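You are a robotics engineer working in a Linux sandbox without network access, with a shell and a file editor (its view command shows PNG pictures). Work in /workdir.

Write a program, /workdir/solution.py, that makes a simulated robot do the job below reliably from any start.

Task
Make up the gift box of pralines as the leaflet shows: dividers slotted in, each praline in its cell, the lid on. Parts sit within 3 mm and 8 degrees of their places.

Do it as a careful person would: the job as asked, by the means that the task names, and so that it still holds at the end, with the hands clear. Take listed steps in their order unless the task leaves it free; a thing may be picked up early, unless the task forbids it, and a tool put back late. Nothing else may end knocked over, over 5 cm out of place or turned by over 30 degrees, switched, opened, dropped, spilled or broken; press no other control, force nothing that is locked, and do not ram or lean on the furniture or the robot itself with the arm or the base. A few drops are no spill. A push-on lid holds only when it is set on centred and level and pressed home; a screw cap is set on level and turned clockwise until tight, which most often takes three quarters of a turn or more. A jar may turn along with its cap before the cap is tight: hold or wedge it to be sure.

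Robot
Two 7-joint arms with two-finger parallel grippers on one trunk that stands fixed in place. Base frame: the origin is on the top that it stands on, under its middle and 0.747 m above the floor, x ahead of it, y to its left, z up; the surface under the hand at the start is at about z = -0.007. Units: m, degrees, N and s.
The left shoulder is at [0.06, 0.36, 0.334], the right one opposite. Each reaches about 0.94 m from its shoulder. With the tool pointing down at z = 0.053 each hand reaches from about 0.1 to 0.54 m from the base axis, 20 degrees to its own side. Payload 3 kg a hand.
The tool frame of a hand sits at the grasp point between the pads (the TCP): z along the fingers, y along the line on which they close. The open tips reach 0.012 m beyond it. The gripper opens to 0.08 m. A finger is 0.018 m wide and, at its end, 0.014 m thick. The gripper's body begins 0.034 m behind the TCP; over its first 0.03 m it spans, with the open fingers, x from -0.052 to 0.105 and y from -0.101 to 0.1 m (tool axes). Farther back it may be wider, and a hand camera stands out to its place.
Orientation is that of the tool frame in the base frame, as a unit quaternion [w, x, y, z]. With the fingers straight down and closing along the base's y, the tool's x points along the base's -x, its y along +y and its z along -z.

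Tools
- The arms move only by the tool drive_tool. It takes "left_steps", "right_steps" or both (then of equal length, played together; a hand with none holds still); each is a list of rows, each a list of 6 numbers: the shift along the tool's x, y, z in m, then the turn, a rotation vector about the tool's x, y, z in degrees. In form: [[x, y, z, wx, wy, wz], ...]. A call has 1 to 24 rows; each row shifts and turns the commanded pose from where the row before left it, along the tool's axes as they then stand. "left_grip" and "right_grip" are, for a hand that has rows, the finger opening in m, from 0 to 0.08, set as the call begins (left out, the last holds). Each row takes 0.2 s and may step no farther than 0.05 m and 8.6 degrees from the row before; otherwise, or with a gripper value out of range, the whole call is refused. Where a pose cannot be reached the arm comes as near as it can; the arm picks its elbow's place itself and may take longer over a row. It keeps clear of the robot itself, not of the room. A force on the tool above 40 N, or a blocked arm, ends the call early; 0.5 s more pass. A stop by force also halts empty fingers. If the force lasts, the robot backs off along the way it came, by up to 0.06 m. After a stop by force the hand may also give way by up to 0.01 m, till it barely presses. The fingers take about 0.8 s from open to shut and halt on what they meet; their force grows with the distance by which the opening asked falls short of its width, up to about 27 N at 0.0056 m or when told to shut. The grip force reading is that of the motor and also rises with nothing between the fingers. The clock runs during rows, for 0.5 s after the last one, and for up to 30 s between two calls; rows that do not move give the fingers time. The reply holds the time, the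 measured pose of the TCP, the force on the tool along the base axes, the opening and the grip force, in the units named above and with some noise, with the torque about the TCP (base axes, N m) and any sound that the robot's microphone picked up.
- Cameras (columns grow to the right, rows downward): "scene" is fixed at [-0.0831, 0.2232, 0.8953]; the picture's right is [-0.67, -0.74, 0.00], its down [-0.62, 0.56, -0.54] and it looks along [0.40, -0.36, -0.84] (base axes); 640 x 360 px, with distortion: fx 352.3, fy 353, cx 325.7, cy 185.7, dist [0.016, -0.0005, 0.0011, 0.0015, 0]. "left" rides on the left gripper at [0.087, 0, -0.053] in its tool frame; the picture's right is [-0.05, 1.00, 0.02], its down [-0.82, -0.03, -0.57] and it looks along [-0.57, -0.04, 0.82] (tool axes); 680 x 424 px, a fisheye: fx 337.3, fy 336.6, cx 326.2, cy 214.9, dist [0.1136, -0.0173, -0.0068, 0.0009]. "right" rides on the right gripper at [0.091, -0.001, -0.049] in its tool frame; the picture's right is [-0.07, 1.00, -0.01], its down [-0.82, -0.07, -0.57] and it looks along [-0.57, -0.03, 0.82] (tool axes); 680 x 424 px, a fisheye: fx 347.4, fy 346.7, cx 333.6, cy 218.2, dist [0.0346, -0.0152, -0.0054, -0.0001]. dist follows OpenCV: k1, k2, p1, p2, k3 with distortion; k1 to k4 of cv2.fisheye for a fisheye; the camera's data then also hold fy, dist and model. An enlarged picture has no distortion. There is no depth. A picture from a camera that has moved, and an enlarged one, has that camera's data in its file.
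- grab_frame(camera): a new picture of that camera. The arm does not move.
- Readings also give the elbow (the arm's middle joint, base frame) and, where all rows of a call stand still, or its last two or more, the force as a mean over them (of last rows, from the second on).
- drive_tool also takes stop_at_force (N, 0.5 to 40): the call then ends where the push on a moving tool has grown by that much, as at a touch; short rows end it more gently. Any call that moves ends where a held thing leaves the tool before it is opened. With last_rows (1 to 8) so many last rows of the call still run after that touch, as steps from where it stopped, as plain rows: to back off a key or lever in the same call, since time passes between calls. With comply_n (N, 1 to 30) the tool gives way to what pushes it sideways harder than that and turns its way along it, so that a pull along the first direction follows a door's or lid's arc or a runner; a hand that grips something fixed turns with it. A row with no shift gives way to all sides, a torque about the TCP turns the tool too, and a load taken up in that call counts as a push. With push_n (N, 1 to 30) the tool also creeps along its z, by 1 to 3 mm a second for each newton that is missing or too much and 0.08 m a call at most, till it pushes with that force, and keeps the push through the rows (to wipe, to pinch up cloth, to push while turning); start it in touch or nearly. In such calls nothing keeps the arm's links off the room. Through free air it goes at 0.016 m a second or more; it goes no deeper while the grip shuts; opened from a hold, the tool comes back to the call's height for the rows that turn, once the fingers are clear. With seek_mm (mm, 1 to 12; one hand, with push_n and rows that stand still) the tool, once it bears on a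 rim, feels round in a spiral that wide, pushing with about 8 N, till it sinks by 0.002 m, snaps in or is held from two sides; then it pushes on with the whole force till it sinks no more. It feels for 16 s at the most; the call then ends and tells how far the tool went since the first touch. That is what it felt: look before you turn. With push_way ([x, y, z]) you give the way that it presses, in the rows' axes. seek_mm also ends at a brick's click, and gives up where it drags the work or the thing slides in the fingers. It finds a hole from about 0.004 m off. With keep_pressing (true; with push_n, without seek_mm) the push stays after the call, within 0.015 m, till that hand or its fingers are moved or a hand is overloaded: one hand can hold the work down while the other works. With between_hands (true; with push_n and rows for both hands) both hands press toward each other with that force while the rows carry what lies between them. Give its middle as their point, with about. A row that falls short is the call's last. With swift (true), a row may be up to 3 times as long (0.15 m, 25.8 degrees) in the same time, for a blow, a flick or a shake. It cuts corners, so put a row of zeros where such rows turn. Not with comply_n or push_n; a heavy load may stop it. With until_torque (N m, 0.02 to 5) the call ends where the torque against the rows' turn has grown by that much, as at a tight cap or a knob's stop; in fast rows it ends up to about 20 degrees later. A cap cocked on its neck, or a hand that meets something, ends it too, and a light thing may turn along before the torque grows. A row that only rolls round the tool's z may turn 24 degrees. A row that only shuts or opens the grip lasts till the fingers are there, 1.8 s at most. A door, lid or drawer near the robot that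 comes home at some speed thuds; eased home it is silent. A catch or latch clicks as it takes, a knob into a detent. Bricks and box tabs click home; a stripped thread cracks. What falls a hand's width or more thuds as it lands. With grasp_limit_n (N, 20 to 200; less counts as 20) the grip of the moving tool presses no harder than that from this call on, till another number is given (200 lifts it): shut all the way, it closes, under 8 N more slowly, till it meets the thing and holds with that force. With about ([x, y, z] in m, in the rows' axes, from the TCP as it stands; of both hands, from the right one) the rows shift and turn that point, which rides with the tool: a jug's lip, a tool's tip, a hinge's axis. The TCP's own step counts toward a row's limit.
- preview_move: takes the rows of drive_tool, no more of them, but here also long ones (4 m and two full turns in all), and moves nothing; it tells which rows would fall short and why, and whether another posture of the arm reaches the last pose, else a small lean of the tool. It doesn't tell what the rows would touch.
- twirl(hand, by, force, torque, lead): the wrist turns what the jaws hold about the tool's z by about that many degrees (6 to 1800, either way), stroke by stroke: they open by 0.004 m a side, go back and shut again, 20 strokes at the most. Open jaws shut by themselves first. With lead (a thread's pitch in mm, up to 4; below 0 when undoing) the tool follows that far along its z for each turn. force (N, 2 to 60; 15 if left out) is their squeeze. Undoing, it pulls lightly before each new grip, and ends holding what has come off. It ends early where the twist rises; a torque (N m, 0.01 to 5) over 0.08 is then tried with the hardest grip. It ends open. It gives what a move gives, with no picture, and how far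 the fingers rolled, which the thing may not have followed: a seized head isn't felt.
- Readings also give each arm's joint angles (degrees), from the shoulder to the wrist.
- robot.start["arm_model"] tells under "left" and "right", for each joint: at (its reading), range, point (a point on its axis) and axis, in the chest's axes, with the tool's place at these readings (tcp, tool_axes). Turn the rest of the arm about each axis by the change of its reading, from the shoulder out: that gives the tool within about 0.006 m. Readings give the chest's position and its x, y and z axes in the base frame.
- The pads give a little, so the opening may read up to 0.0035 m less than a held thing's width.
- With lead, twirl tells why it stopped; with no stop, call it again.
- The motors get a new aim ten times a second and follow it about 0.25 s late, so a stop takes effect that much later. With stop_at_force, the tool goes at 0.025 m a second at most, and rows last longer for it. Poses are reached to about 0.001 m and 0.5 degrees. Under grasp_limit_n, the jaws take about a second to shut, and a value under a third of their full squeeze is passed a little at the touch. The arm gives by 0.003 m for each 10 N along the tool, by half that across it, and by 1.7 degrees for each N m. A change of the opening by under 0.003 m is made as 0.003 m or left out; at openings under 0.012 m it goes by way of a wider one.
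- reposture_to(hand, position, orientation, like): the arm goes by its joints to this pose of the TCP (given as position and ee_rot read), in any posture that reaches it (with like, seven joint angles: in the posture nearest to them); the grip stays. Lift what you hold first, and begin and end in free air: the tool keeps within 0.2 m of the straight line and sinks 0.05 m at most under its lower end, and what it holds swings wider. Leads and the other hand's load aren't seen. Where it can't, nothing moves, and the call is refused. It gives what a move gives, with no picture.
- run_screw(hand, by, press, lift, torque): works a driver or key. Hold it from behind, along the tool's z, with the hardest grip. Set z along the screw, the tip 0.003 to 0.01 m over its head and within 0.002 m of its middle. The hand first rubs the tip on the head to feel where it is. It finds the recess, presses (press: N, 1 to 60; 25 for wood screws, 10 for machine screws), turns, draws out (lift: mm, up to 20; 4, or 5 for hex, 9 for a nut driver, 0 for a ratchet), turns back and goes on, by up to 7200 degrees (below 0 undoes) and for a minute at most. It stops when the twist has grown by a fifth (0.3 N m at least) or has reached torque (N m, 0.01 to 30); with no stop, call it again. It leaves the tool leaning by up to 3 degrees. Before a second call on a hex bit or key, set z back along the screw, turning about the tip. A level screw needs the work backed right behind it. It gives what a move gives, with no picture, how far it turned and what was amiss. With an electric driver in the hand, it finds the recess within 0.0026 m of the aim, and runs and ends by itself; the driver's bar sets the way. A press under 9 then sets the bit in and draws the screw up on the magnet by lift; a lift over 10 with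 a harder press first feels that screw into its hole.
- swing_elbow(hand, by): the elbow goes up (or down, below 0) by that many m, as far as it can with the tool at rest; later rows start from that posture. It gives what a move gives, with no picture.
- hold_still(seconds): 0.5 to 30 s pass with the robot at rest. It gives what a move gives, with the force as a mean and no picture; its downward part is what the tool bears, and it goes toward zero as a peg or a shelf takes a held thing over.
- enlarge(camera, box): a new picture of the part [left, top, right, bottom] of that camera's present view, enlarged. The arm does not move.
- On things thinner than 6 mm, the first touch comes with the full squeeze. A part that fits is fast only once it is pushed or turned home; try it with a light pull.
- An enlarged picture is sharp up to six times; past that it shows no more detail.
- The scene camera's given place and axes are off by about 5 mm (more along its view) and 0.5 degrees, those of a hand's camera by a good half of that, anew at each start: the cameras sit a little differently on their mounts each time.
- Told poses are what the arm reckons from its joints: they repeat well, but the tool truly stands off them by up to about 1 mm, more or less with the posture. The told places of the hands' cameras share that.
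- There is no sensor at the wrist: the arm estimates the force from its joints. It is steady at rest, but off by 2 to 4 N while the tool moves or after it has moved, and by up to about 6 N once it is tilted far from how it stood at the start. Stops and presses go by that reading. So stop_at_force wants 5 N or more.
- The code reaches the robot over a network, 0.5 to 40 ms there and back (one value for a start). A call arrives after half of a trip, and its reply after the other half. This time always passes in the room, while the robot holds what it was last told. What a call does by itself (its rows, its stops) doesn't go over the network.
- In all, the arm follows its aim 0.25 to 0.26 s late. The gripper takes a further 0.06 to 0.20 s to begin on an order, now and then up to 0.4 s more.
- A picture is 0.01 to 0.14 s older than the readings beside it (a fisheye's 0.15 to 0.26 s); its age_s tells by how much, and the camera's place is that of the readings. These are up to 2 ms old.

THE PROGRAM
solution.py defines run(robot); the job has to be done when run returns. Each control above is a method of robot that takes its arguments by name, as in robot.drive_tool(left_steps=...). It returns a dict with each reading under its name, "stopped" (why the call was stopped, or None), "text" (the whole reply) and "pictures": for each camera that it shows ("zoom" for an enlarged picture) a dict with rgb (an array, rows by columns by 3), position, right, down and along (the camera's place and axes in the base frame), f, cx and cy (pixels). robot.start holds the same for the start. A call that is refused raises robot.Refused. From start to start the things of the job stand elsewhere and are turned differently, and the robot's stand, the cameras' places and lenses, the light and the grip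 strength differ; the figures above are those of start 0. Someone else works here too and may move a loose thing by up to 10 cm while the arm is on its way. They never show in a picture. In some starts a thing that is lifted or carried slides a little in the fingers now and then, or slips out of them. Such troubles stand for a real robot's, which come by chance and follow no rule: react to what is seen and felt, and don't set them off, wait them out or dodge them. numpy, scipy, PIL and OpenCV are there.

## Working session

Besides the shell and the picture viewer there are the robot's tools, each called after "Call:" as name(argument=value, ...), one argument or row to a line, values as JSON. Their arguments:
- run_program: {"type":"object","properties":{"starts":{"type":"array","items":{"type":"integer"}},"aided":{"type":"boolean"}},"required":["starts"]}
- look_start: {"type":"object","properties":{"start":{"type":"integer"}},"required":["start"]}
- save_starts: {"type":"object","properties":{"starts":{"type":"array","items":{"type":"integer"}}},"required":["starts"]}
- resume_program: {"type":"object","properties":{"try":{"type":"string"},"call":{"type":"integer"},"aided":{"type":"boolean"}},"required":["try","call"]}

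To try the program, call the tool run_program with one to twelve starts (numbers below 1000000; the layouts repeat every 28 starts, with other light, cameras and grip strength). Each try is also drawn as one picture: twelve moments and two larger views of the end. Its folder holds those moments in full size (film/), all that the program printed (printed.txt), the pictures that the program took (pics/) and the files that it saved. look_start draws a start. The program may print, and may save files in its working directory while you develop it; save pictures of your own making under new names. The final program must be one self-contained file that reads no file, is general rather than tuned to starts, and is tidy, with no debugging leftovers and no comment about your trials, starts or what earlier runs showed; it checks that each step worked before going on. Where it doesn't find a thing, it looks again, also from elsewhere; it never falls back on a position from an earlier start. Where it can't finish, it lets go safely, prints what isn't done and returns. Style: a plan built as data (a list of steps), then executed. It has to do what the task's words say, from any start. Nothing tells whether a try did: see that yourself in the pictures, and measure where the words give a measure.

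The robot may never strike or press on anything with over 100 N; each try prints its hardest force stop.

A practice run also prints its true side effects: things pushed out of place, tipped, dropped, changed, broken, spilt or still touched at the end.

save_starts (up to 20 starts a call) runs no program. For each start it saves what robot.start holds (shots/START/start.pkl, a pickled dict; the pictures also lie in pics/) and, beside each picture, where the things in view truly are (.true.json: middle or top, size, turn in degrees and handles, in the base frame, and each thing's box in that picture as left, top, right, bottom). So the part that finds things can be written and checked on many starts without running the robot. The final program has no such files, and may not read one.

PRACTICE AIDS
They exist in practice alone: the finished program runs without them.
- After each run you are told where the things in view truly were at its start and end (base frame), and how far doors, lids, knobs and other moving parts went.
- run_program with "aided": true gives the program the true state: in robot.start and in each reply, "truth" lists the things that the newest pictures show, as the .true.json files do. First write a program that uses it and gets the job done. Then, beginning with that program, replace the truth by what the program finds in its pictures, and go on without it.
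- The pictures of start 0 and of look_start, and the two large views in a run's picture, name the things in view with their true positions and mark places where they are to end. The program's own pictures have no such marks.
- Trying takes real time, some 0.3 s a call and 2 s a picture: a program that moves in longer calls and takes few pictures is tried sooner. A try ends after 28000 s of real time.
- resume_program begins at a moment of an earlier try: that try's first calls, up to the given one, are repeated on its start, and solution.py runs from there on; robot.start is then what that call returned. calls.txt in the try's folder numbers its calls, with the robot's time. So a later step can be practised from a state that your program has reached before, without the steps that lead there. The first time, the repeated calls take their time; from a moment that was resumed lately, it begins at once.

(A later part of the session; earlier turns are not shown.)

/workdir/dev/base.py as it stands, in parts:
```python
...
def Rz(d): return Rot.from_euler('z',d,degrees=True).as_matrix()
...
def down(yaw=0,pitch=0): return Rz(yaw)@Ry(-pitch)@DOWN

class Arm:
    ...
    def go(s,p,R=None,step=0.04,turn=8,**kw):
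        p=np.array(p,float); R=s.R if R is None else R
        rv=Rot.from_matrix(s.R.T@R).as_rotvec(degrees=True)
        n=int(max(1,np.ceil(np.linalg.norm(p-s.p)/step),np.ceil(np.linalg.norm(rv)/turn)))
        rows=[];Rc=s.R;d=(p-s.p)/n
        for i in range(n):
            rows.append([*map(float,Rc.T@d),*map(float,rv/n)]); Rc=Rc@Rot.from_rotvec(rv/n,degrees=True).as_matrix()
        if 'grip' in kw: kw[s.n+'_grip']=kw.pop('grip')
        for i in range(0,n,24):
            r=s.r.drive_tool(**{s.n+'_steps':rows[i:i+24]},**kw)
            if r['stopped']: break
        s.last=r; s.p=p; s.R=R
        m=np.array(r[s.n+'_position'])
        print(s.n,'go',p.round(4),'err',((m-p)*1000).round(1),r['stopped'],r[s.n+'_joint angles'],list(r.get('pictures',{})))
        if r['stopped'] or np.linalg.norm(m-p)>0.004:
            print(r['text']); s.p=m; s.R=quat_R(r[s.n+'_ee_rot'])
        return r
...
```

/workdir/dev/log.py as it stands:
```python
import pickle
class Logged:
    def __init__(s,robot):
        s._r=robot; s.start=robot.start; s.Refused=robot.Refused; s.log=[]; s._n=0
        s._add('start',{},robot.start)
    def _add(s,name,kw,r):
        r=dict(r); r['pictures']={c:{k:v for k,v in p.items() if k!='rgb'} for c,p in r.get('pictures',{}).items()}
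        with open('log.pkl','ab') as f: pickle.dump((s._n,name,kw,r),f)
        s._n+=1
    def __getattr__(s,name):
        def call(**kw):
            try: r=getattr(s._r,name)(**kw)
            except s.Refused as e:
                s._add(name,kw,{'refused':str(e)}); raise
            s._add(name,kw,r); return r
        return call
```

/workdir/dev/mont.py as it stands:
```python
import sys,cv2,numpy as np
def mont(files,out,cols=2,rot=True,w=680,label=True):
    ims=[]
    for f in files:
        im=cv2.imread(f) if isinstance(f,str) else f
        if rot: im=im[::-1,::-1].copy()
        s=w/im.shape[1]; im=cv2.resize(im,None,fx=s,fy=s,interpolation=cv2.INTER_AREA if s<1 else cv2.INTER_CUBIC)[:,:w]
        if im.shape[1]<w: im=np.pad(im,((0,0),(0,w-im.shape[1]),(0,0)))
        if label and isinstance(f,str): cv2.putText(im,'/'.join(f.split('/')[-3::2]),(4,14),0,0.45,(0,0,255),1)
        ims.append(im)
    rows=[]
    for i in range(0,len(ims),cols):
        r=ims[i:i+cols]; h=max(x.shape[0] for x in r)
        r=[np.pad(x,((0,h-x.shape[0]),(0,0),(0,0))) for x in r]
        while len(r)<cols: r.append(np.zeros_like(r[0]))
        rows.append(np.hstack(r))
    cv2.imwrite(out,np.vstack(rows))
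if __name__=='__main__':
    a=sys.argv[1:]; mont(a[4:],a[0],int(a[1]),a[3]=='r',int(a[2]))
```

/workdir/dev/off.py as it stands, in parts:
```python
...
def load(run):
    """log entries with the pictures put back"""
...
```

```bash
cd /workdir; cat > dev/e1.py <<'E'
DBG=open('dbg.txt','w')
_print=print
def print(*a): _print(*a,file=DBG,flush=True)
def show(r,n): print('   ',r[n+'_position'],r[n+'_force'],r[n+'_torque'],r[n+'_opening'],r[n+'_finger_force'],r['stopped'],[l for l in r['text'].split('\n') if 'sound' in l or 'hear' in l])
def tr(r,k): print('   truth',[(t['centre'],t['yaw'],t['tilt'],t['foot_top_z']) for t in r.get('truth',[]) if k in t['name']])
def run(robot):
    robot=Logged(robot)
    L=Arm(robot,'left'); Rr=Arm(robot,'right')
    B=np.array([0.298,0.109,-0.0058]); by=-8; s=1.015
    def bp(x,y,z): return B+Rz(by)@np.array([x,y,z])
    def zoom(n,k='divider'):
        r=robot.enlarge(camera=n,box=[130,4,550,424]); tr(r,k)
    def grip(A,w,**kw):
        r=robot.drive_tool(**{A.n+'_steps':[[0]*6],A.n+'_grip':w},**kw); show(r,A.n); return r
    L.go([0.452,0.363,0.06],down(-90),grip=0.02); zoom('left','long gold')
    show(L.go([0.452,0.363,0.018],step=0.01),'left'); zoom('left','long gold')
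    r=grip(L,0); print(r['text']); zoom('left','long gold')
    show(L.go([0.452,0.363,0.06],step=0.01),'left'); zoom('left','long gold')
    L.go(bp(0,0,0.066),down(by)); zoom('left','long')
    L.go(bp(0,0,0.038)); zoom('left','long')
    r=L.go(bp(0,0,0.017),step=0.003,stop_at_force=8); show(r,'left'); print(r['text']); zoom('left','long')
    grip(L,0.016); L.go(bp(0,0,0.07)); zoom('left','long')
    for k,y in enumerate((0.441,0.402,0.363)):
        L.go([0.379+0.02,y,0.06],down(0),grip=0.016)
        show(L.go([0.379+0.02,y,0.018],step=0.01),'left')
        grip(L,0)
        show(L.go([0.379+0.02,y,0.06],step=0.01),'left'); zoom('left','short')
        x=(k-2)*0.0405*s+(0.0012 if k==2 else 0)
        L.go(bp(x,-0.02,0.066),down(by-90))
        L.go(bp(x,-0.02,0.038)); zoom('left','short')
        r=L.go(bp(x,-0.02,0.017),step=0.003,stop_at_force=8); show(r,'left'); zoom('left','short')
        grip(L,0.016); L.go(bp(x,-0.02,0.07)); zoom('left','')
    L.go([0.45,0.4,0.2],down(0))
    for k,(p,cell) in enumerate((((0.361,-0.167),(-2.5,1)),((0.323,-0.24),(-1.5,-1)),((0.355,-0.347),(-1.5,1)))):
        Rr.go([p[0],p[1],0.3 if k==0 else 0.08],down(0),grip=0.042)
        Rr.go([p[0],p[1],0.08]); zoom('right','praline')
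        show(Rr.go([p[0],p[1],0.025],step=0.01),'right')
        r=grip(Rr,0,**({'grasp_limit_n':20} if k<2 else {'grasp_limit_n':200})); zoom('right','none')
        show(Rr.go([p[0],p[1],0.08],step=0.01),'right'); zoom('right','none')
        c=(cell[0]*0.0405*s,cell[1]*0.0206)
        Rr.go(bp(*c,0.08),down(by+45)); zoom('right','none')
        r=Rr.go(bp(*c,0.029),step=0.005,stop_at_force=6); show(r,'right'); zoom('right','none')
        grip(Rr,0.034); Rr.go(bp(*c,0.08)); zoom('right','praline')
    Rr.go([0.35,-0.35,0.15],down(0))
    L.go([0.55,0.27,0.2],down(0,-20)); zoom('left','lid')
E
cat dev/base.py dev/log.py dev/e1.py > solution.py
```

```text
(no output)
```

Call:
run_program(
  starts=[27],
  aided=true,
)

```text
start 27: the program ran to its end; ended at 118 s after 105 calls; force stops 0; side effects: none; picture: runs/009_start27/film.png
truly, at the start (base frame, m): long praline box middle [0.298, 0.109, 0.003], turned 172.0 degrees; long gold divider middle [0.452, 0.363, 0.009], turned -90.0 degrees; short gold divider middle [0.379, 0.441, 0.009], turned -90.0 degrees; short gold divider middle [0.379, 0.402, 0.009], turned -90.0 degrees; short gold divider middle [0.379, 0.363, 0.009], turned -90.0 degrees; short gold divider middle [0.379, 0.324, 0.009], turned -90.0 degrees; short gold divider middle [0.379, 0.285, 0.009], turned -90.0 degrees; dark praline middle [0.242, -0.269, 0.012], turned -172.0 degrees; white praline middle [0.361, -0.167, 0.012], turned -74.0 degrees; cherry praline middle [0.238, -0.183, 0.012], turned 15.0 degrees; pistachio praline middle [0.355, -0.347, 0.012], turned 176.0 degrees; milk praline middle [0.242, -0.223, 0.012], turned -3.0 degrees; orange praline middle [0.323, -0.24, 0.012], turned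 -156.0 degrees; dark praline middle [0.305, -0.17, 0.012], turned -146.0 degrees; white praline middle [0.338, -0.297, 0.012], turned 90.0 degrees; cherry praline middle [0.229, -0.342, 0.012], turned 23.0 degrees
truly, at the end (base frame, m): long praline box middle [0.299, 0.11, 0.003], turned 172.0 degrees; long gold divider middle [0.3, 0.11, 0.005], turned -8.0 degrees; short gold divider middle [0.219, 0.121, 0.005], turned 172.0 degrees; short gold divider middle [0.259, 0.116, 0.005], turned 172.0 degrees; short gold divider middle [0.3, 0.11, 0.005], turned 172.0 degrees; short gold divider middle [0.379, 0.324, 0.009], turned -90.0 degrees; short gold divider middle [0.379, 0.285, 0.009], turned -90.0 degrees; dark praline middle [0.242, -0.269, 0.012], turned -172.0 degrees; white praline middle [0.199, 0.145, 0.011], turned -37.0 degrees; cherry praline middle [0.238, -0.183, 0.012], turned 15.0 degrees; pistachio praline middle [0.237, 0.138, 0.011], turned -148.0 degrees; milk praline middle [0.242, -0.223, 0.012], turned -3.0 degrees; dark praline middle [0.305, -0.17, 0.012], turned -146.0 degrees; white praline middle [0.338, -0.297, 0.012], turned 90.0 degrees; cherry praline middle [0.229, -0.342, 0.012], turned 23.0 degrees; pistachio praline middle [0.289, -0.215, 0.012], turned 138.0 degrees
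```

```bash
cd /workdir; cut -c1-260 runs/009_start27/dbg.txt | grep -v "^left go\|^right go" | head -150; ls runs/009_start27/pics/*zoom.png | wc -l
```

```text
   truth [([0.452, 0.363, 0.009], -90.0, 0, [0.002, 0.016])]
    [0.452, 0.3629, 0.0187] [-1.1, 1.1, 0.6] [-0.12, 0.16, 0.2] 0.0197 0.0 None []
   truth [([0.452, 0.363, 0.009], -90.0, 0, [0.002, 0.016])]
    [0.4519, 0.3629, 0.0187] [-1.1, 1.0, 0.5] [-0.12, 0.15, 0.21] 0.0027 29.8 None []
t: 5.4
left_position: [0.4519, 0.3629, 0.0187]
left_ee_rot: [-0.002, 0.707, 0.708, 0.001]
left_force: [-1.1, 1.0, 0.5]
left_mean force: [-1.08, 1.04, 0.57]
left_torque: [-0.12, 0.15, 0.21]
left_opening: 0.0027
left_finger_force: 29.8
left_joint angles: [-0.4, 20.5, -0.2, 154.3, -1.2, 5.3, -89.3]
left_elbow: [0.2478, 0.3619, 0.6008]
right_position: [0.6281, -0.2139, 0.282]
right_ee_rot: [0.0, 0.002, 1.0, 0.0]
right_force: [0.0, -0.4, 0.0]
right_mean force: [-0.04, -0.38, 0.05]
right_torque: [0.05, 0.0, 0.01]
right_opening: 0.0799
right_finger_force: 0.0
right_joint angles: [9.2, 9.4, 5.4, 114.1, -1.0, 56.5, 15.3]
right_elbow: [0.1898, -0.3309, 0.6318]
left joints allow a turn about the tool's z of: [170.0, -260.0]
chest position: [0.0001, 0.0, 0.334]
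chest axes: [[1.0, 0.0, 0.0], [0.0, 1.0, 0.0], [0.0, 0.0, 1.0]]
   truth [([0.452, 0.363, 0.009], -90.0, 0, [0.002, 0.016])]
    [0.4518, 0.3627, 0.0603] [0.3, 0.4, -1.6] [-0.02, 0.11, 0.08] 0.0027 29.8 None []
   truth [([0.452, 0.363, 0.051], -90.0, 0, [0.044, 0.058])]
   truth [([0.298, 0.109, 0.003], 172.0, 0, [-0.006, 0.012]), ([0.299, 0.108, 0.051], -8.0, 0, [0.044, 0.059])]
   truth [([0.298, 0.109, 0.003], 172.0, 0, [-0.006, 0.012]), ([0.299, 0.108, 0.023], -8.0, 0, [0.016, 0.031])]
t: 12.6
left_position: [0.2985, 0.1091, 0.0148]
left_ee_rot: [-0.001, 0.07, 0.998, 0.0]
left_force: [-0.9, 1.3, 0.2]
left_torque: [0.0, -0.14, -0.05]
left_opening: 0.0027
left_finger_force: 29.4
left_joint angles: [47.9, 18.8, 0.5, 161.7, 7.9, -0.5, 32.5]
left_elbow: [0.1802, 0.2261, 0.607]
right_position: [0.628, -0.2136, 0.282]
right_ee_rot: [0.0, 0.002, 1.0, 0.0]
right_force: [-0.8, -0.4, 0.3]
right_torque: [0.02, -0.11, 0.0]
right_opening: 0.0799
right_finger_force: 0.0
right_joint angles: [9.3, 9.4, 5.4, 114.1, -1.0, 56.5, 15.4]
right_elbow: [0.1898, -0.3309, 0.6318]
left joints allow a turn about the tool's z of: [300.0, -130.0]
chest position: [0.0001, 0.0, 0.334]
chest axes: [[1.0, 0.0, 0.0], [0.0, 1.0, 0.0], [0.0, 0.0, 1.0]]
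stopped in row 7 (left hand): the force on the tool changed by as much as was asked; the commanded pose now lies on the row's line, as far along as the tool got
    [0.2985, 0.1091, 0.0148] [-0.9, 1.3, 0.2] [0.0, -0.14, -0.05] 0.0027 29.4 stopped in row 7 (left hand): the force on the tool changed by as much as was asked; the commanded pose now lies on the row's line, as far along as the tool got []
t: 12.6
left_position: [0.2985, 0.1091, 0.0148]
left_ee_rot: [-0.001, 0.07, 0.998, 0.0]
left_force: [-0.9, 1.3, 0.2]
left_torque: [0.0, -0.14, -0.05]
left_opening: 0.0027
left_finger_force: 29.4
left_joint angles: [47.9, 18.8, 0.5, 161.7, 7.9, -0.5, 32.5]
left_elbow: [0.1802, 0.2261, 0.607]
right_position: [0.628, -0.2136, 0.282]
right_ee_rot: [0.0, 0.002, 1.0, 0.0]
right_force: [-0.8, -0.4, 0.3]
right_torque: [0.02, -0.11, 0.0]
right_opening: 0.0799
right_finger_force: 0.0
right_joint angles: [9.3, 9.4, 5.4, 114.1, -1.0, 56.5, 15.4]
right_elbow: [0.1898, -0.3309, 0.6318]
left joints allow a turn about the tool's z of: [300.0, -130.0]
chest position: [0.0001, 0.0, 0.334]
chest axes: [[1.0, 0.0, 0.0], [0.0, 1.0, 0.0], [0.0, 0.0, 1.0]]
stopped in row 7 (left hand): the force on the tool changed by as much as was asked; the commanded pose now lies on the row's line, as far along as the tool got
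   truth [([0.299, 0.108, 0.003], 172.0, 0, [-0.006, 0.012]), ([0.299, 0.109, 0.005], -8.0, 0, [-0.002, 0.012])]
    [0.2985, 0.1091, 0.0147] [-0.8, 1.6, -0.2] [0.06, -0.14, -0.03] 0.0156 0.0 None []
   truth [([0.299, 0.108, 0.003], 172.0, 0, [-0.006, 0.012]), ([0.299, 0.109, 0.005], -8.0, 0, [-0.002, 0.012])]
    [0.3984, 0.4405, 0.0175] [0.4, 1.2, -0.1] [-0.14, 0.21, 0.04] 0.0156 0.0 None []
    [0.3983, 0.4404, 0.0171] [0.6, 0.5, 0.0] [-0.01, 0.25, 0.12] 0.0027 30.0 None []
    [0.3984, 0.4407, 0.0595] [0.6, 0.9, -1.5] [-0.08, 0.16, -0.22] 0.0027 30.0 None []
   truth [([0.379, 0.441, 0.051], -90.0, 0, [0.044, 0.058]), ([0.379, 0.402, 0.009], -90.0, 0, [0.002, 0.016]), ([0.379, 0.363, 0.009], -90.0, 0, [0.002, 0.016]), ([0.379, 0.324, 0.009], -90.0, 0, [0.002, 0.016]), ([0.379, 0.285, 0.009], -90.0, 0, [0.002, 0.01
   truth [([0.215, 0.12, 0.023], 173.0, 0, [0.016, 0.03]), ([0.379, 0.402, 0.009], -90.0, 0, [0.002, 0.016]), ([0.379, 0.363, 0.009], -90.0, 0, [0.002, 0.016]), ([0.379, 0.324, 0.009], -90.0, 0, [0.002, 0.016]), ([0.379, 0.285, 0.009], -90.0, 0, [0.002, 0.016]
t: 26.9
left_position: [0.2131, 0.1011, 0.0266]
left_ee_rot: [-0.001, 0.755, 0.656, 0.001]
left_force: [0.3, 0.8, 2.2]
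left_torque: [0.15, 0.05, -0.07]
left_opening: 0.0027
left_finger_force: 29.6
left_joint angles: [113.4, 20.3, -34.8, 161.2, 79.7, 11.5, -97.3]
left_elbow: [0.0349, 0.1831, 0.607]
right_position: [0.628, -0.2136, 0.282]
right_ee_rot: [0.0, 0.002, 1.0, 0.0]
right_force: [-0.8, -0.7, 0.4]
right_torque: [0.07, -0.16, 0.1]
right_opening: 0.0799
right_finger_force: 0.1
right_joint angles: [9.3, 9.4, 5.4, 114.1, -1.0, 56.5, 15.4]
right_elbow: [0.1898, -0.3309, 0.6318]
left joints allow a turn about the tool's z of: [220.0, -220.0]
chest position: [0.0001, 0.0, 0.334]
chest axes: [[1.0, 0.0, 0.0], [0.0, 1.0, 0.0], [0.0, 0.0, 1.0]]
stopped in row 3 (left hand): the force on the tool changed by as much as was asked; the commanded pose now lies on the row's line, as far along as the tool got
    [0.2131, 0.1011, 0.0266] [0.3, 0.8, 2.2] [0.15, 0.05, -0.07] 0.0027 29.6 stopped in row 3 (left hand): the force on the tool changed by as much as was asked; the commanded pose now lies on the row's line, as far along as the tool got []
   truth [([0.216, 0.121, 0.019], 173.0, 0, [0.011, 0.026]), ([0.379, 0.402, 0.009], -90.0, 0, [0.002, 0.016]), ([0.379, 0.363, 0.009], -90.0, 0, [0.002, 0.016]), ([0.379, 0.324, 0.009], -90.0, 0, [0.002, 0.016]), ([0.379, 0.285, 0.009], -90.0, 0, [0.002, 0.01
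    [0.2138, 0.1001, 0.0265] [-0.9, 1.0, -0.3] [-0.05, -0.01, -0.05] 0.0156 0.1 None []
   truth [([0.299, 0.109, 0.003], 172.0, 0, [-0.006, 0.012]), ([0.299, 0.109, 0.005], -8.0, 0, [-0.002, 0.012]), ([0.218, 0.121, 0.005], 172.0, 0, [-0.002, 0.012]), ([0.379, 0.402, 0.009], -90.0, 0, [0.002, 0.016]), ([0.379, 0.363, 0.009], -90.0, 0, [0.002, 0.
    [0.3996, 0.4012, 0.0169] [-1.1, 0.6, 1.7] [-0.24, -0.13, -0.07] 0.0156 0.0 None []
    [0.3996, 0.4013, 0.0169] [-1.1, 0.7, 1.6] [-0.25, -0.14, -0.06] 0.0027 29.8 None []
    [0.399, 0.4012, 0.0597] [0.0, 1.1, -1.7] [-0.12, -0.03, -0.2] 0.0027 30.3 None []
   truth [([0.218, 0.121, 0.005], 172.0, 0, [-0.002, 0.012]), ([0.378, 0.401, 0.052], -90.0, 0, [0.045, 0.059]), ([0.379, 0.363, 0.009], -90.0, 0, [0.002, 0.016]), ([0.379, 0.324, 0.009], -90.0, 0, [0.002, 0.016]), ([0.379, 0.285, 0.009], -90.0, 0, [0.002, 0.0
   truth [([0.218, 0.121, 0.005], 172.0, 0, [-0.002, 0.012]), ([0.257, 0.115, 0.024], 173.0, 0, [0.017, 0.031]), ([0.379, 0.363, 0.009], -90.0, 0, [0.002, 0.016]), ([0.379, 0.324, 0.009], -90.0, 0, [0.002, 0.016]), ([0.379, 0.285, 0.009], -90.0, 0, [0.002, 0.0
t: 42.1
left_position: [0.2546, 0.0939, 0.0128]
left_ee_rot: [0.0, 0.754, 0.657, -0.001]
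left_force: [0.2, 0.5, 1.5]
left_torque: [-0.01, -0.07, 0.24]
left_opening: 0.0027
left_finger_force: 30.2
left_joint angles: [106.3, 26.1, -34.7, 155.6, 81.0, 14.8, -104.0]
left_elbow: [0.049, 0.1549, 0.5878]
right_position: [0.628, -0.2136, 0.282]
right_ee_rot: [0.0, 0.002, 1.0, 0.0]
right_force: [-1.2, -1.5, 1.0]
right_torque: [0.12, -0.24, 0.08]
right_opening: 0.0799
right_finger_force: 0.0
right_joint angles: [9.3, 9.4, 5.4, 114.1, -1.0, 56.5, 15.4]
right_elbow: [0.1898, -0.3309, 0.6318]
left joints allow a turn about the tool's z of: [220.0, -220.0]
chest position: [0.0001, 0.0, 0.334]
chest axes: [[1.0, 0.0, 0.0], [0.0, 1.0, 0.0], [0.0, 0.0, 1.0]]
stopped in row 7 (left hand): the force on the tool changed by as much as was asked; the commanded pose now lies on the row's line, as far along as the tool got
    [0.2546, 0.0939, 0.0128] [0.2, 0.5, 1.5] [-0.01, -0.07, 0.24] 0.0027 30.2 stopped in row 7 (left hand): the force on the tool changed by as much as was asked; the commanded pose now lies on the row's line, as far along as the tool got []
   truth [([0.217, 0.121, 0.005], 172.0, 0, [-0.002, 0.012]), ([0.257, 0.114, 0.005], 173.0, 0, [-0.002, 0.012]), ([0.379, 0.363, 0.009], -90.0, 0, [0.002, 0.016]), ([0.379, 0.324, 0.009], -90.0, 0, [0.002, 0.016]), ([0.379, 0.285, 0.009], -90.0, 0, [0.002, 0.
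    [0.2546, 0.0939, 0.0127] [0.0, 0.7, 0.9] [-0.03, -0.08, 0.24] 0.0156 0.0 None []
   truth [([0.299, 0.109, 0.003], 172.0, 0, [-0.006, 0.012]), ([0.298, 0.109, 0.005], -8.0, 0, [-0.002, 0.012]), ([0.217, 0.121, 0.005], 172.0, 0, [-0.002, 0.012]), ([0.258, 0.114, 0.005], 172.0, 0, [-0.002, 0.012]), ([0.379, 0.363, 0.009], -90.0, 0, [0.002, 0
    [0.3997, 0.3635, 0.0181] [0.2, 0.0, 0.5] [-0.03, 0.15, 0.05] 0.0156 0.0 None []
    [0.3996, 0.3634, 0.0181] [0.1, -0.2, 0.4] [-0.02, 0.15, 0.06] 0.0027 29.9 None []
    [0.3997, 0.3632, 0.0599] [-1.2, 0.1, -3.1] [0.05, -0.11, -0.2] 0.0027 30.2 None []
   truth [([0.217, 0.121, 0.005], 172.0, 0, [-0.002, 0.012]), ([0.258, 0.114, 0.005], 172.0, 0, [-0.002, 0.012]), ([0.379, 0.363, 0.051], -90.0, 0, [0.044, 0.058]), ([0.379, 0.324, 0.009], -90.0, 0, [0.002, 0.016]), ([0.379, 0.285, 0.009], -90.0, 0, [0.002, 0.
   truth [([0.217, 0.121, 0.005], 172.0, 0, [-0.002, 0.012]), ([0.258, 0.114, 0.005], 172.0, 0, [-0.002, 0.012]), ([0.299, 0.11, 0.023], 172.0, 0, [0.016, 0.03]), ([0.379, 0.324, 0.009], -90.0, 0, [0.002, 0.016]), ([0.379, 0.285, 0.009], -90.0, 0, [0.002, 0.01
t: 57.1
left_position: [0.2965, 0.0894, 0.0139]
left_ee_rot: [0.002, 0.756, 0.655, 0.001]
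left_force: [0.5, -0.7, 0.8]
left_torque: [0.14, 0.17, 0.2]
left_opening: 0.0027
left_finger_force: 30.2
left_joint angles: [96.7, 26.6, -32.5, 152.4, 72.2, 14.4, -102.8]
39
```

```bash
cd /workdir; python dev/mont.py v/a.png 4 480 r $(ls runs/009_start27/pics/*zoom.png | sed -n '1p;3p;4p;6p;7p;8p;9p;10p;11p;18p;19p;20p')
```

```text
(no output)
```

View /workdir/v/a.png

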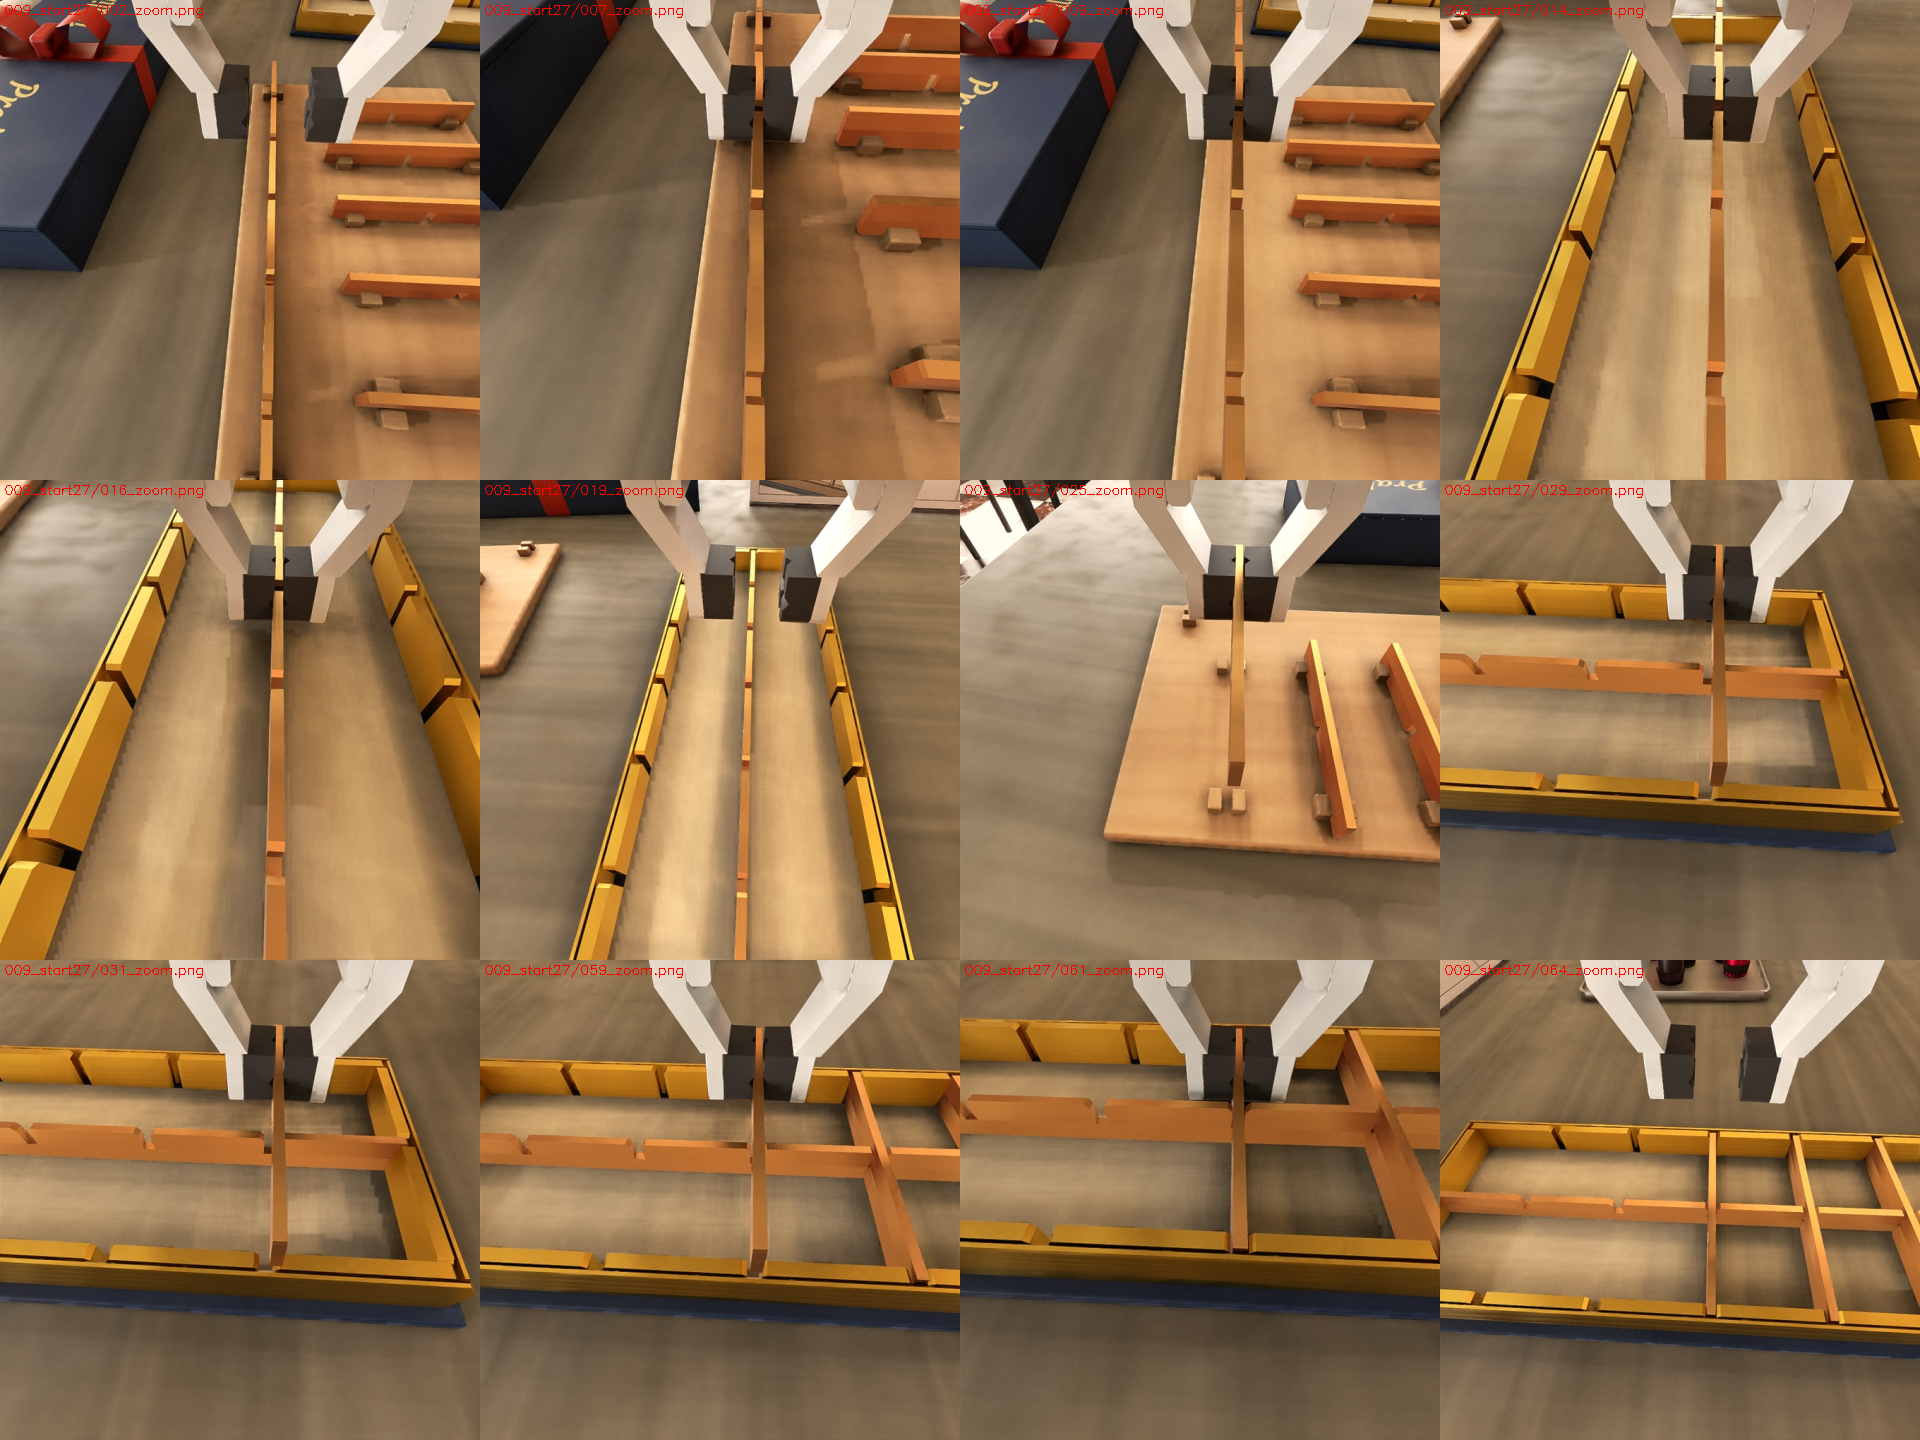

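```bash
cd /workdir; grep -n "^right go" runs/009_start27/dbg.txt | head -1; awk '/^right go/{f=1} f' runs/009_start27/dbg.txt | grep "^    \[\|^right go" | cut -c1-150 | head -40; tail -2 runs/009_start27/dbg.txt | cut -c1-200;  python dev/mont.py v/a.png 4 480 r $(ls runs/009_start27/pics/*zoom.png | sed -n '21p;22p;23p;24p;25p;26p;37p;38p')
```

```text
197:right go [ 0.361 -0.167  0.3  ] err [-0.4 -0.5  0.1] None [19.0, -33.2, 13.4, 155.0, 8.5, 57.5, 26.0] []
right go [ 0.361 -0.167  0.3  ] err [-0.4 -0.5  0.1] None [19.0, -33.2, 13.4, 155.0, 8.5, 57.5, 26.0] []
right go [ 0.361 -0.167  0.08 ] err [-1.  -0.1  0.1] None [14.2, 4.2, 17.1, 163.3, -5.7, 12.9, 36.9] []
right go [ 0.361 -0.167  0.025] err [-0.6  0.1 -0.6] None [24.2, 17.3, 3.5, 160.0, -20.4, 2.9, 48.1] []
    [0.3604, -0.1669, 0.0244] [-3.0, 0.9, 1.8] [-0.14, -0.38, 0.28] 0.0422 0.0 None []
    [0.3603, -0.1668, 0.0244] [-1.7, 1.4, 0.7] [-0.16, -0.23, 0.14] 0.0221 15.9 None []
right go [ 0.361 -0.167  0.08 ] err [-0.8  0.   0.1] None [13.2, 4.2, 18.1, 163.3, -5.8, 12.8, 37.1] []
    [0.3602, -0.167, 0.0801] [-3.1, -0.2, 0.7] [0.0, -0.37, -0.09] 0.0214 16.4 None []
right go [0.1991 0.1437 0.0742] err [-1.1  0.1  0.6] None [45.7, 25.4, 26.5, 131.6, -24.4, 27.3, 55.0] []
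right go [0.1991 0.1437 0.0232] err [-0.4  0.1  0.9] stopped in row 11 (right hand): the force on the tool changed by as much as was asked; the comman
    [0.1987, 0.1438, 0.0241] [-1.9, 0.3, 3.3] [-0.14, -0.17, 0.24] 0.0214 16.0 stopped in row 11 (right hand): the force on the tool changed by as muc
    [0.1988, 0.1437, 0.0241] [-1.7, 0.2, 2.2] [-0.11, -0.17, 0.21] 0.0343 0.0 None []
right go [0.1991 0.1437 0.0742] err [-0.2 -0.4 -0.2] None [44.5, 25.8, 27.4, 131.6, -25.7, 27.4, 55.8] []
right go [ 0.323 -0.24   0.08 ] err [ 0.6 -0.2  0.6] None [-28.0, -5.8, 61.8, 173.7, 29.7, 10.4, 4.1] []
right go [ 0.323 -0.24   0.08 ] err [0.4 0.  0.7] None [-27.9, -5.8, 61.9, 173.7, 29.5, 10.4, 4.3] []
right go [ 0.323 -0.24   0.025] err [0.3 0.2 0.9] None [-75.4, -31.4, 123.8, 161.9, 91.3, 25.6, -38.7] []
    [0.3233, -0.2398, 0.0259] [-1.4, 0.9, 0.7] [-0.19, -0.25, 0.3] 0.0425 0.0 None []
    [0.323, -0.2397, 0.0255] [-1.4, 0.7, 0.3] [-0.19, -0.2, 0.33] 0.0221 16.8 None []
right go [ 0.323 -0.24   0.08 ] err [0.9 0.  0.6] None [-48.6, -20.7, 92.3, 169.2, 65.5, 22.8, -19.8] []
    [0.3239, -0.24, 0.0806] [-2.8, 0.2, -0.8] [-0.03, -0.41, -0.08] 0.0218 15.6 None []
right go [0.2341 0.0972 0.0742] err [-0.9  0.2  0.8] None [-47.8, -37.5, 122.5, 134.6, 56.8, 37.8, -6.5] []
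right go [0.2341 0.0972 0.0232] err [-0.5  0.3  1.7] stopped in row 11 (right hand): the force on the tool changed by as much as was asked; the comman
    [0.2336, 0.0975, 0.0249] [-2.8, 0.1, 3.8] [-0.04, -0.39, 0.27] 0.0214 17.2 stopped in row 11 (right hand): the force on the tool changed by as muc
    [0.2336, 0.0975, 0.0249] [-2.6, 0.2, 3.2] [-0.03, -0.4, 0.26] 0.0343 0.0 None []
right go [0.2341 0.0972 0.0742] err [ 0.  -0.4 -0.1] None [-47.8, -37.9, 122.4, 134.5, 57.4, 38.0, -7.0] []
right go [ 0.355 -0.347  0.08 ] err [ 0.7 -0.7  0.5] None [-72.8, -16.0, 92.3, 169.3, 58.4, 18.6, -37.3] []
right go [ 0.355 -0.347  0.08 ] err [ 0.2 -0.1  0.5] None [-72.5, -16.0, 92.3, 169.3, 58.6, 18.5, -37.2] []
right go [ 0.355 -0.347  0.025] err [1.1 0.1 0.5] None [-106.6, -26.6, 131.1, 161.0, 87.9, 19.4, -60.0] []
    [0.3561, -0.3469, 0.0255] [-4.1, 0.3, 2.6] [-0.09, -0.59, 0.18] 0.0422 0.0 None []
    [0.3561, -0.3468, 0.0255] [-4.0, 0.4, 2.8] [-0.07, -0.61, 0.18] 0.0235 30.0 None []
right go [ 0.355 -0.347  0.08 ] err [0.4 0.2 0.9] None [-71.9, -14.9, 91.2, 169.6, 56.5, 17.6, -35.7] []
    [0.3554, -0.3468, 0.0809] [-2.7, 0.5, 0.9] [-0.05, -0.48, 0.0] 0.0235 29.5 None []
right go [0.2398 0.138  0.0742] err [-0.8 -0.2  0.5] None [-52.5, -40.9, 125.5, 127.0, 55.0, 40.7, -3.3] []
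right go [0.2398 0.138  0.0232] err [-0.1  0.1  1.7] stopped in row 11 (right hand): the force on the tool changed by as much as was asked; the comman
    [0.2397, 0.1381, 0.0249] [-2.3, 1.7, 1.3] [-0.14, -0.39, 0.17] 0.0235 29.4 stopped in row 11 (right hand): the force on the tool changed by as muc
    [0.2396, 0.1381, 0.0249] [-2.3, 1.6, 1.3] [-0.14, -0.39, 0.16] 0.0337 0.0 None []
right go [0.2398 0.138  0.0742] err [-0.1 -0.6 -0.4] None [-52.2, -41.3, 125.1, 127.0, 55.5, 40.9, -3.7] []
right go [ 0.35 -0.35  0.15] err [1.9 0.3 1.6] None [-38.1, -33.1, 53.7, 172.5, 45.6, 37.7, -28.4] []
left go [0.55 0.27 0.2 ] err [-0.8 -0.4  0. ] None [71.2, 28.2, -66.4, 119.2, 27.8, 73.3, -11.3] []
   truth []
```

View /workdir/v/a.png

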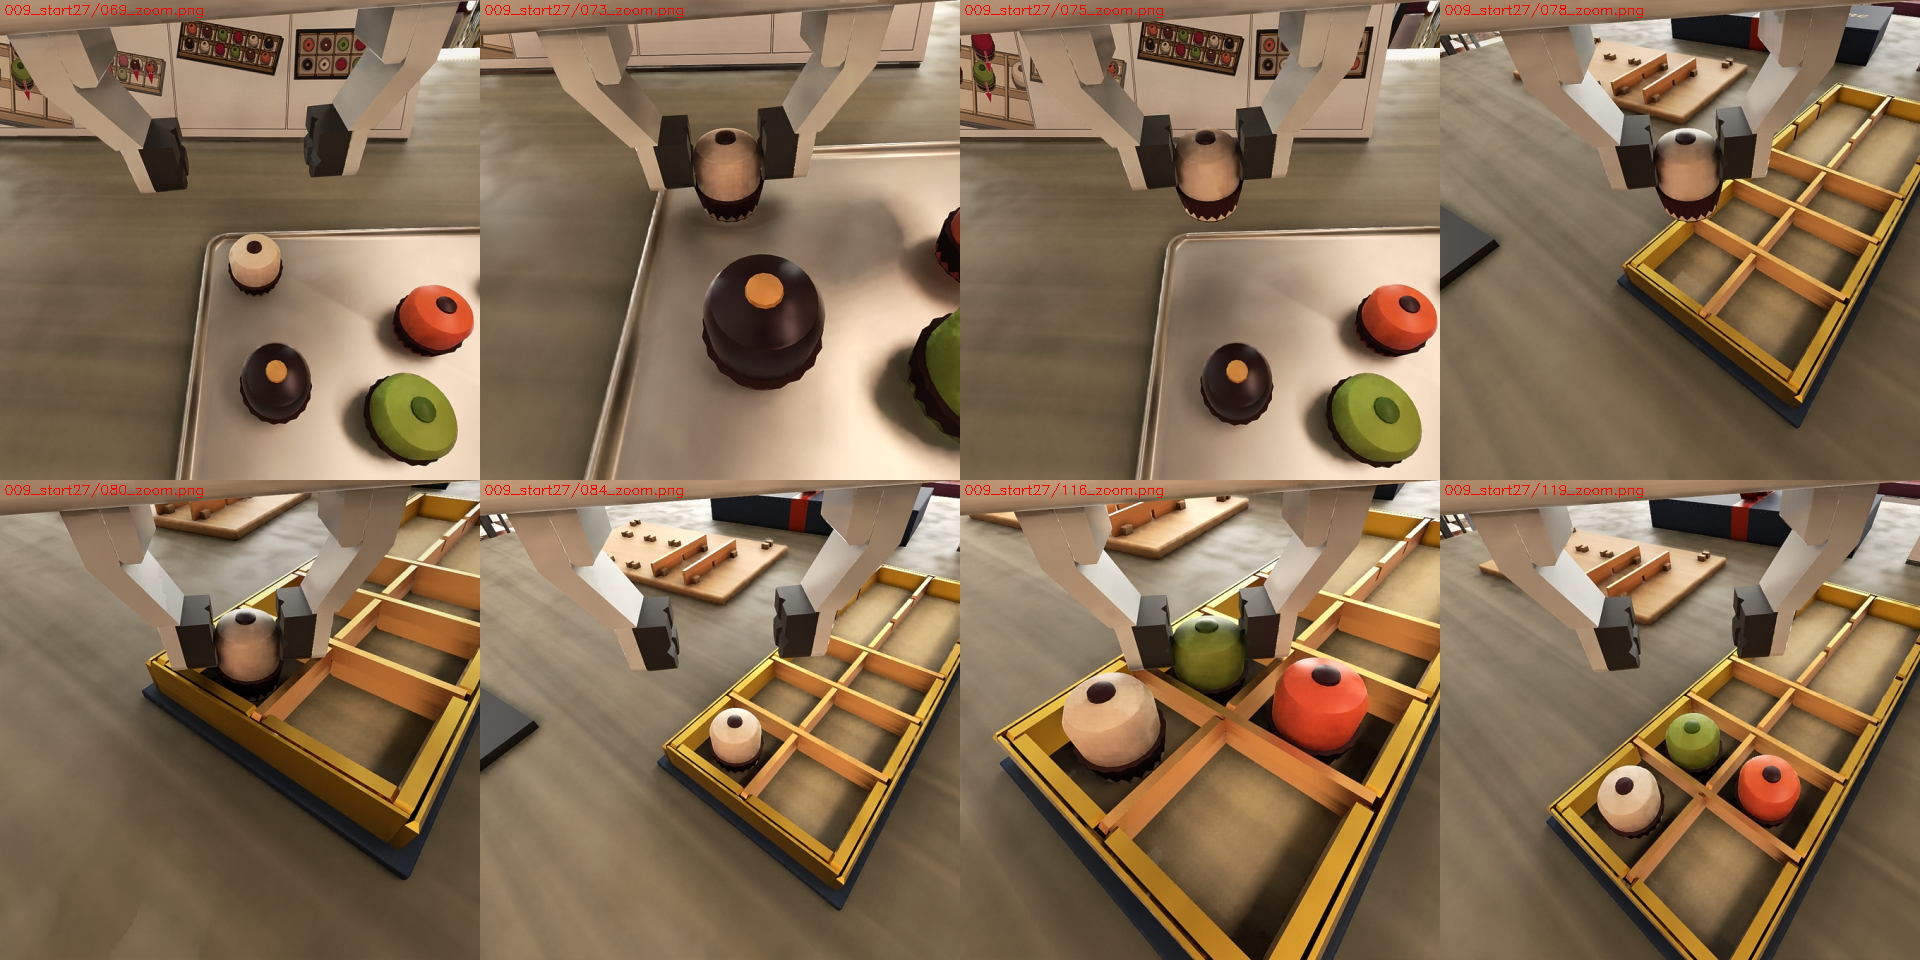

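```bash
cd /workdir; cat > /tmp/a.py <<'E'
import sys; sys.path.insert(0,'dev')
from off import *; from mont import mont
L,P=load('runs/005_start27')
def back(p,u,v,z):
    d=np.array([(u-p['cx'])/p['f'],(v-p['cy'])/p['f'],1])@np.array([p['right'],p['down'],p['along']])
    return p['position']+d*(z-p['position'][2])/d[2]
p=P[38]; k=680/600
f=lambda x,y,z: back(p,679-(x-600)*k,679-(y-600)*k,z)
print(p['position'],f(933,897,0.049))
for z in (0.030,):
  a,b,c,d=f(600,682,z),f(1200,707,z),f(600,1099,z),f(1200,1127,z)
  print(a,b,c,d,np.degrees(np.arctan2(*(b-a)[1::-1])),np.degrees(np.arctan2(*(d-c)[1::-1])),np.linalg.norm(a-c))
mont([P[i]['file'] for i in (37,41,42,44,45,48,49)],'v/a.png',4,True,480)
E
python /tmp/a.py
```

```text
[0.5665 0.2605 0.3289] [0.5856 0.2622 0.049 ]
[0.6369 0.3469 0.03  ] [0.6359 0.1991 0.03  ] [0.5349 0.3405 0.03  ] [0.5348 0.1968 0.03  ] -90.3644060644629 -90.03410976366179 0.10222119647271069
```

View /workdir/v/a.png

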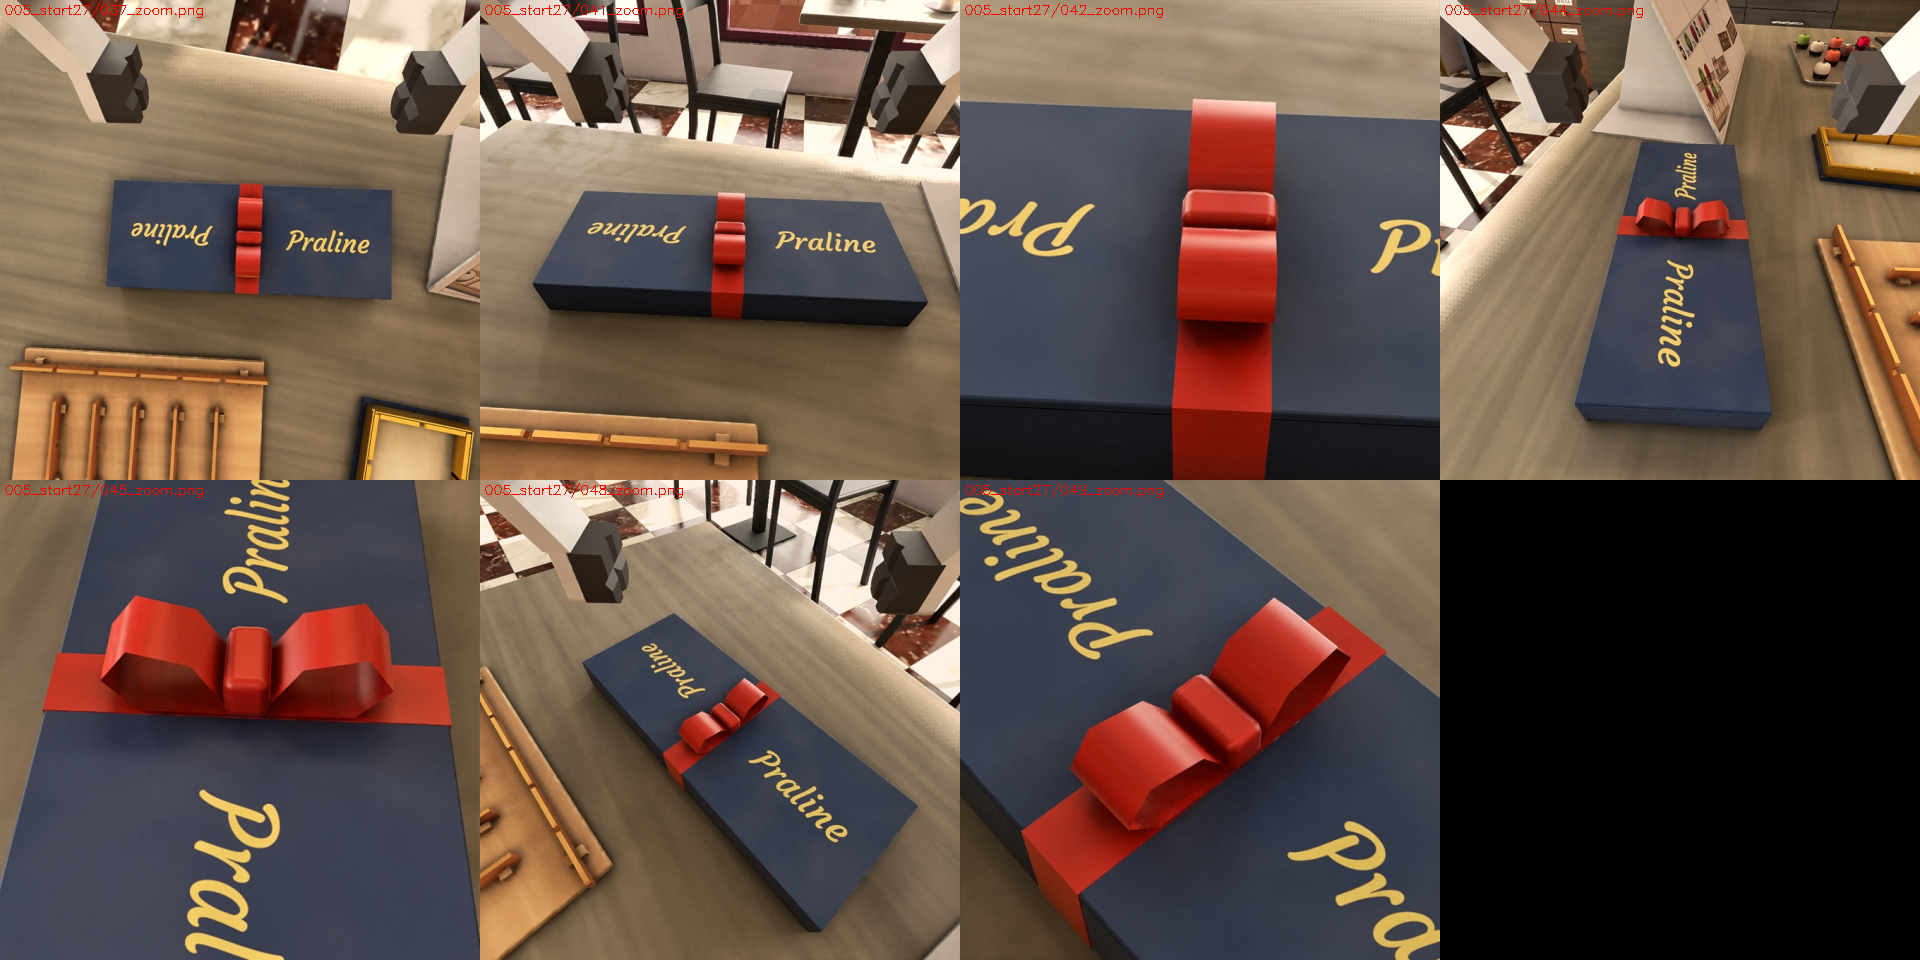

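```bash
cd /workdir; tail -2 runs/009_start27/calls.txt | cut -c1-150; sed -i "s/print(r\['text'\]); s.p=m/s.p=m/" dev/base.py; cat > dev/e2.py <<'E'
DBG=open('dbg.txt','w')
_print=print
def print(*a): _print(*a,file=DBG,flush=True)
def show(r,n): print('   ',r[n+'_position'],r[n+'_force'],r[n+'_torque'],r[n+'_opening'],r[n+'_finger_force'],str(r['stopped'])[:30],[l for l in r['text'].split('\n') if 'sound' in l or 'hear' in l])
def run(robot):
    robot=Logged(robot)
    robot.start['pictures']={n:robot.grab_frame(camera=n)['pictures'][n] for n in ('left','right')}
    L=Arm(robot,'left'); Rr=Arm(robot,'right')
    B=np.array([0.2995,0.110,-0.0058]); by=-8; s=1.015
    def bp(x,y,z): return B+Rz(by)@np.array([x,y,z])
    def pic(): robot.grab_frame(camera='left'); robot.enlarge(camera='right',box=[190,60,490,360])
    def grip(A,w,**kw):
        r=robot.drive_tool(**{A.n+'_steps':[[0]*6],A.n+'_grip':w},**kw); show(r,A.n); return r
    Rr.go([0.35,-0.2,0.2],down(45,10));Rr.go([0.29,-0.1,0.07],down(85,25),grip=0.08)
    x,y=0.5856,0.2622
    L.go([x,y+0.04,0.05],down(0),grip=0)
    show(L.go([x,y+0.04,0.02],step=0.003,stop_at_force=6),'left')
    L.go([x,y+0.04,0.08]); L.go([x,y+0.17,0.08]);L.go([x,y+0.17,0.02]); show(L.go([x,y+0.17,0.0],step=0.003,stop_at_force=6),'left')
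    L.go([x,y+0.17,0.08]);L.go([x,y,0.08],grip=0.04); pic()
    show(L.go([x,y,0.045],step=0.01),'left')
    grip(L,0); pic()
    show(L.go([x,y,0.11],step=0.01),'left'); pic()
    show(L.go(bp(0,0,0.116),down(by+90)),'left'); pic()
    show(L.go(bp(0,0,0.076)),'left'); pic()
    show(L.go(bp(0,0,0.045),step=0.003,stop_at_force=8),'left'); pic()
    r=robot.drive_tool(left_steps=[[0]*6]*8,push_n=20); show(r,'left'); pic()
    grip(L,0.04); L.p=np.array(r['left_position']); L.go(bp(0,0,0.15)); pic()
E
cat dev/base.py dev/log.py dev/e2.py > solution.py
```

```text
104 118.2 s drive_tool
105 118.2 s enlarge
```

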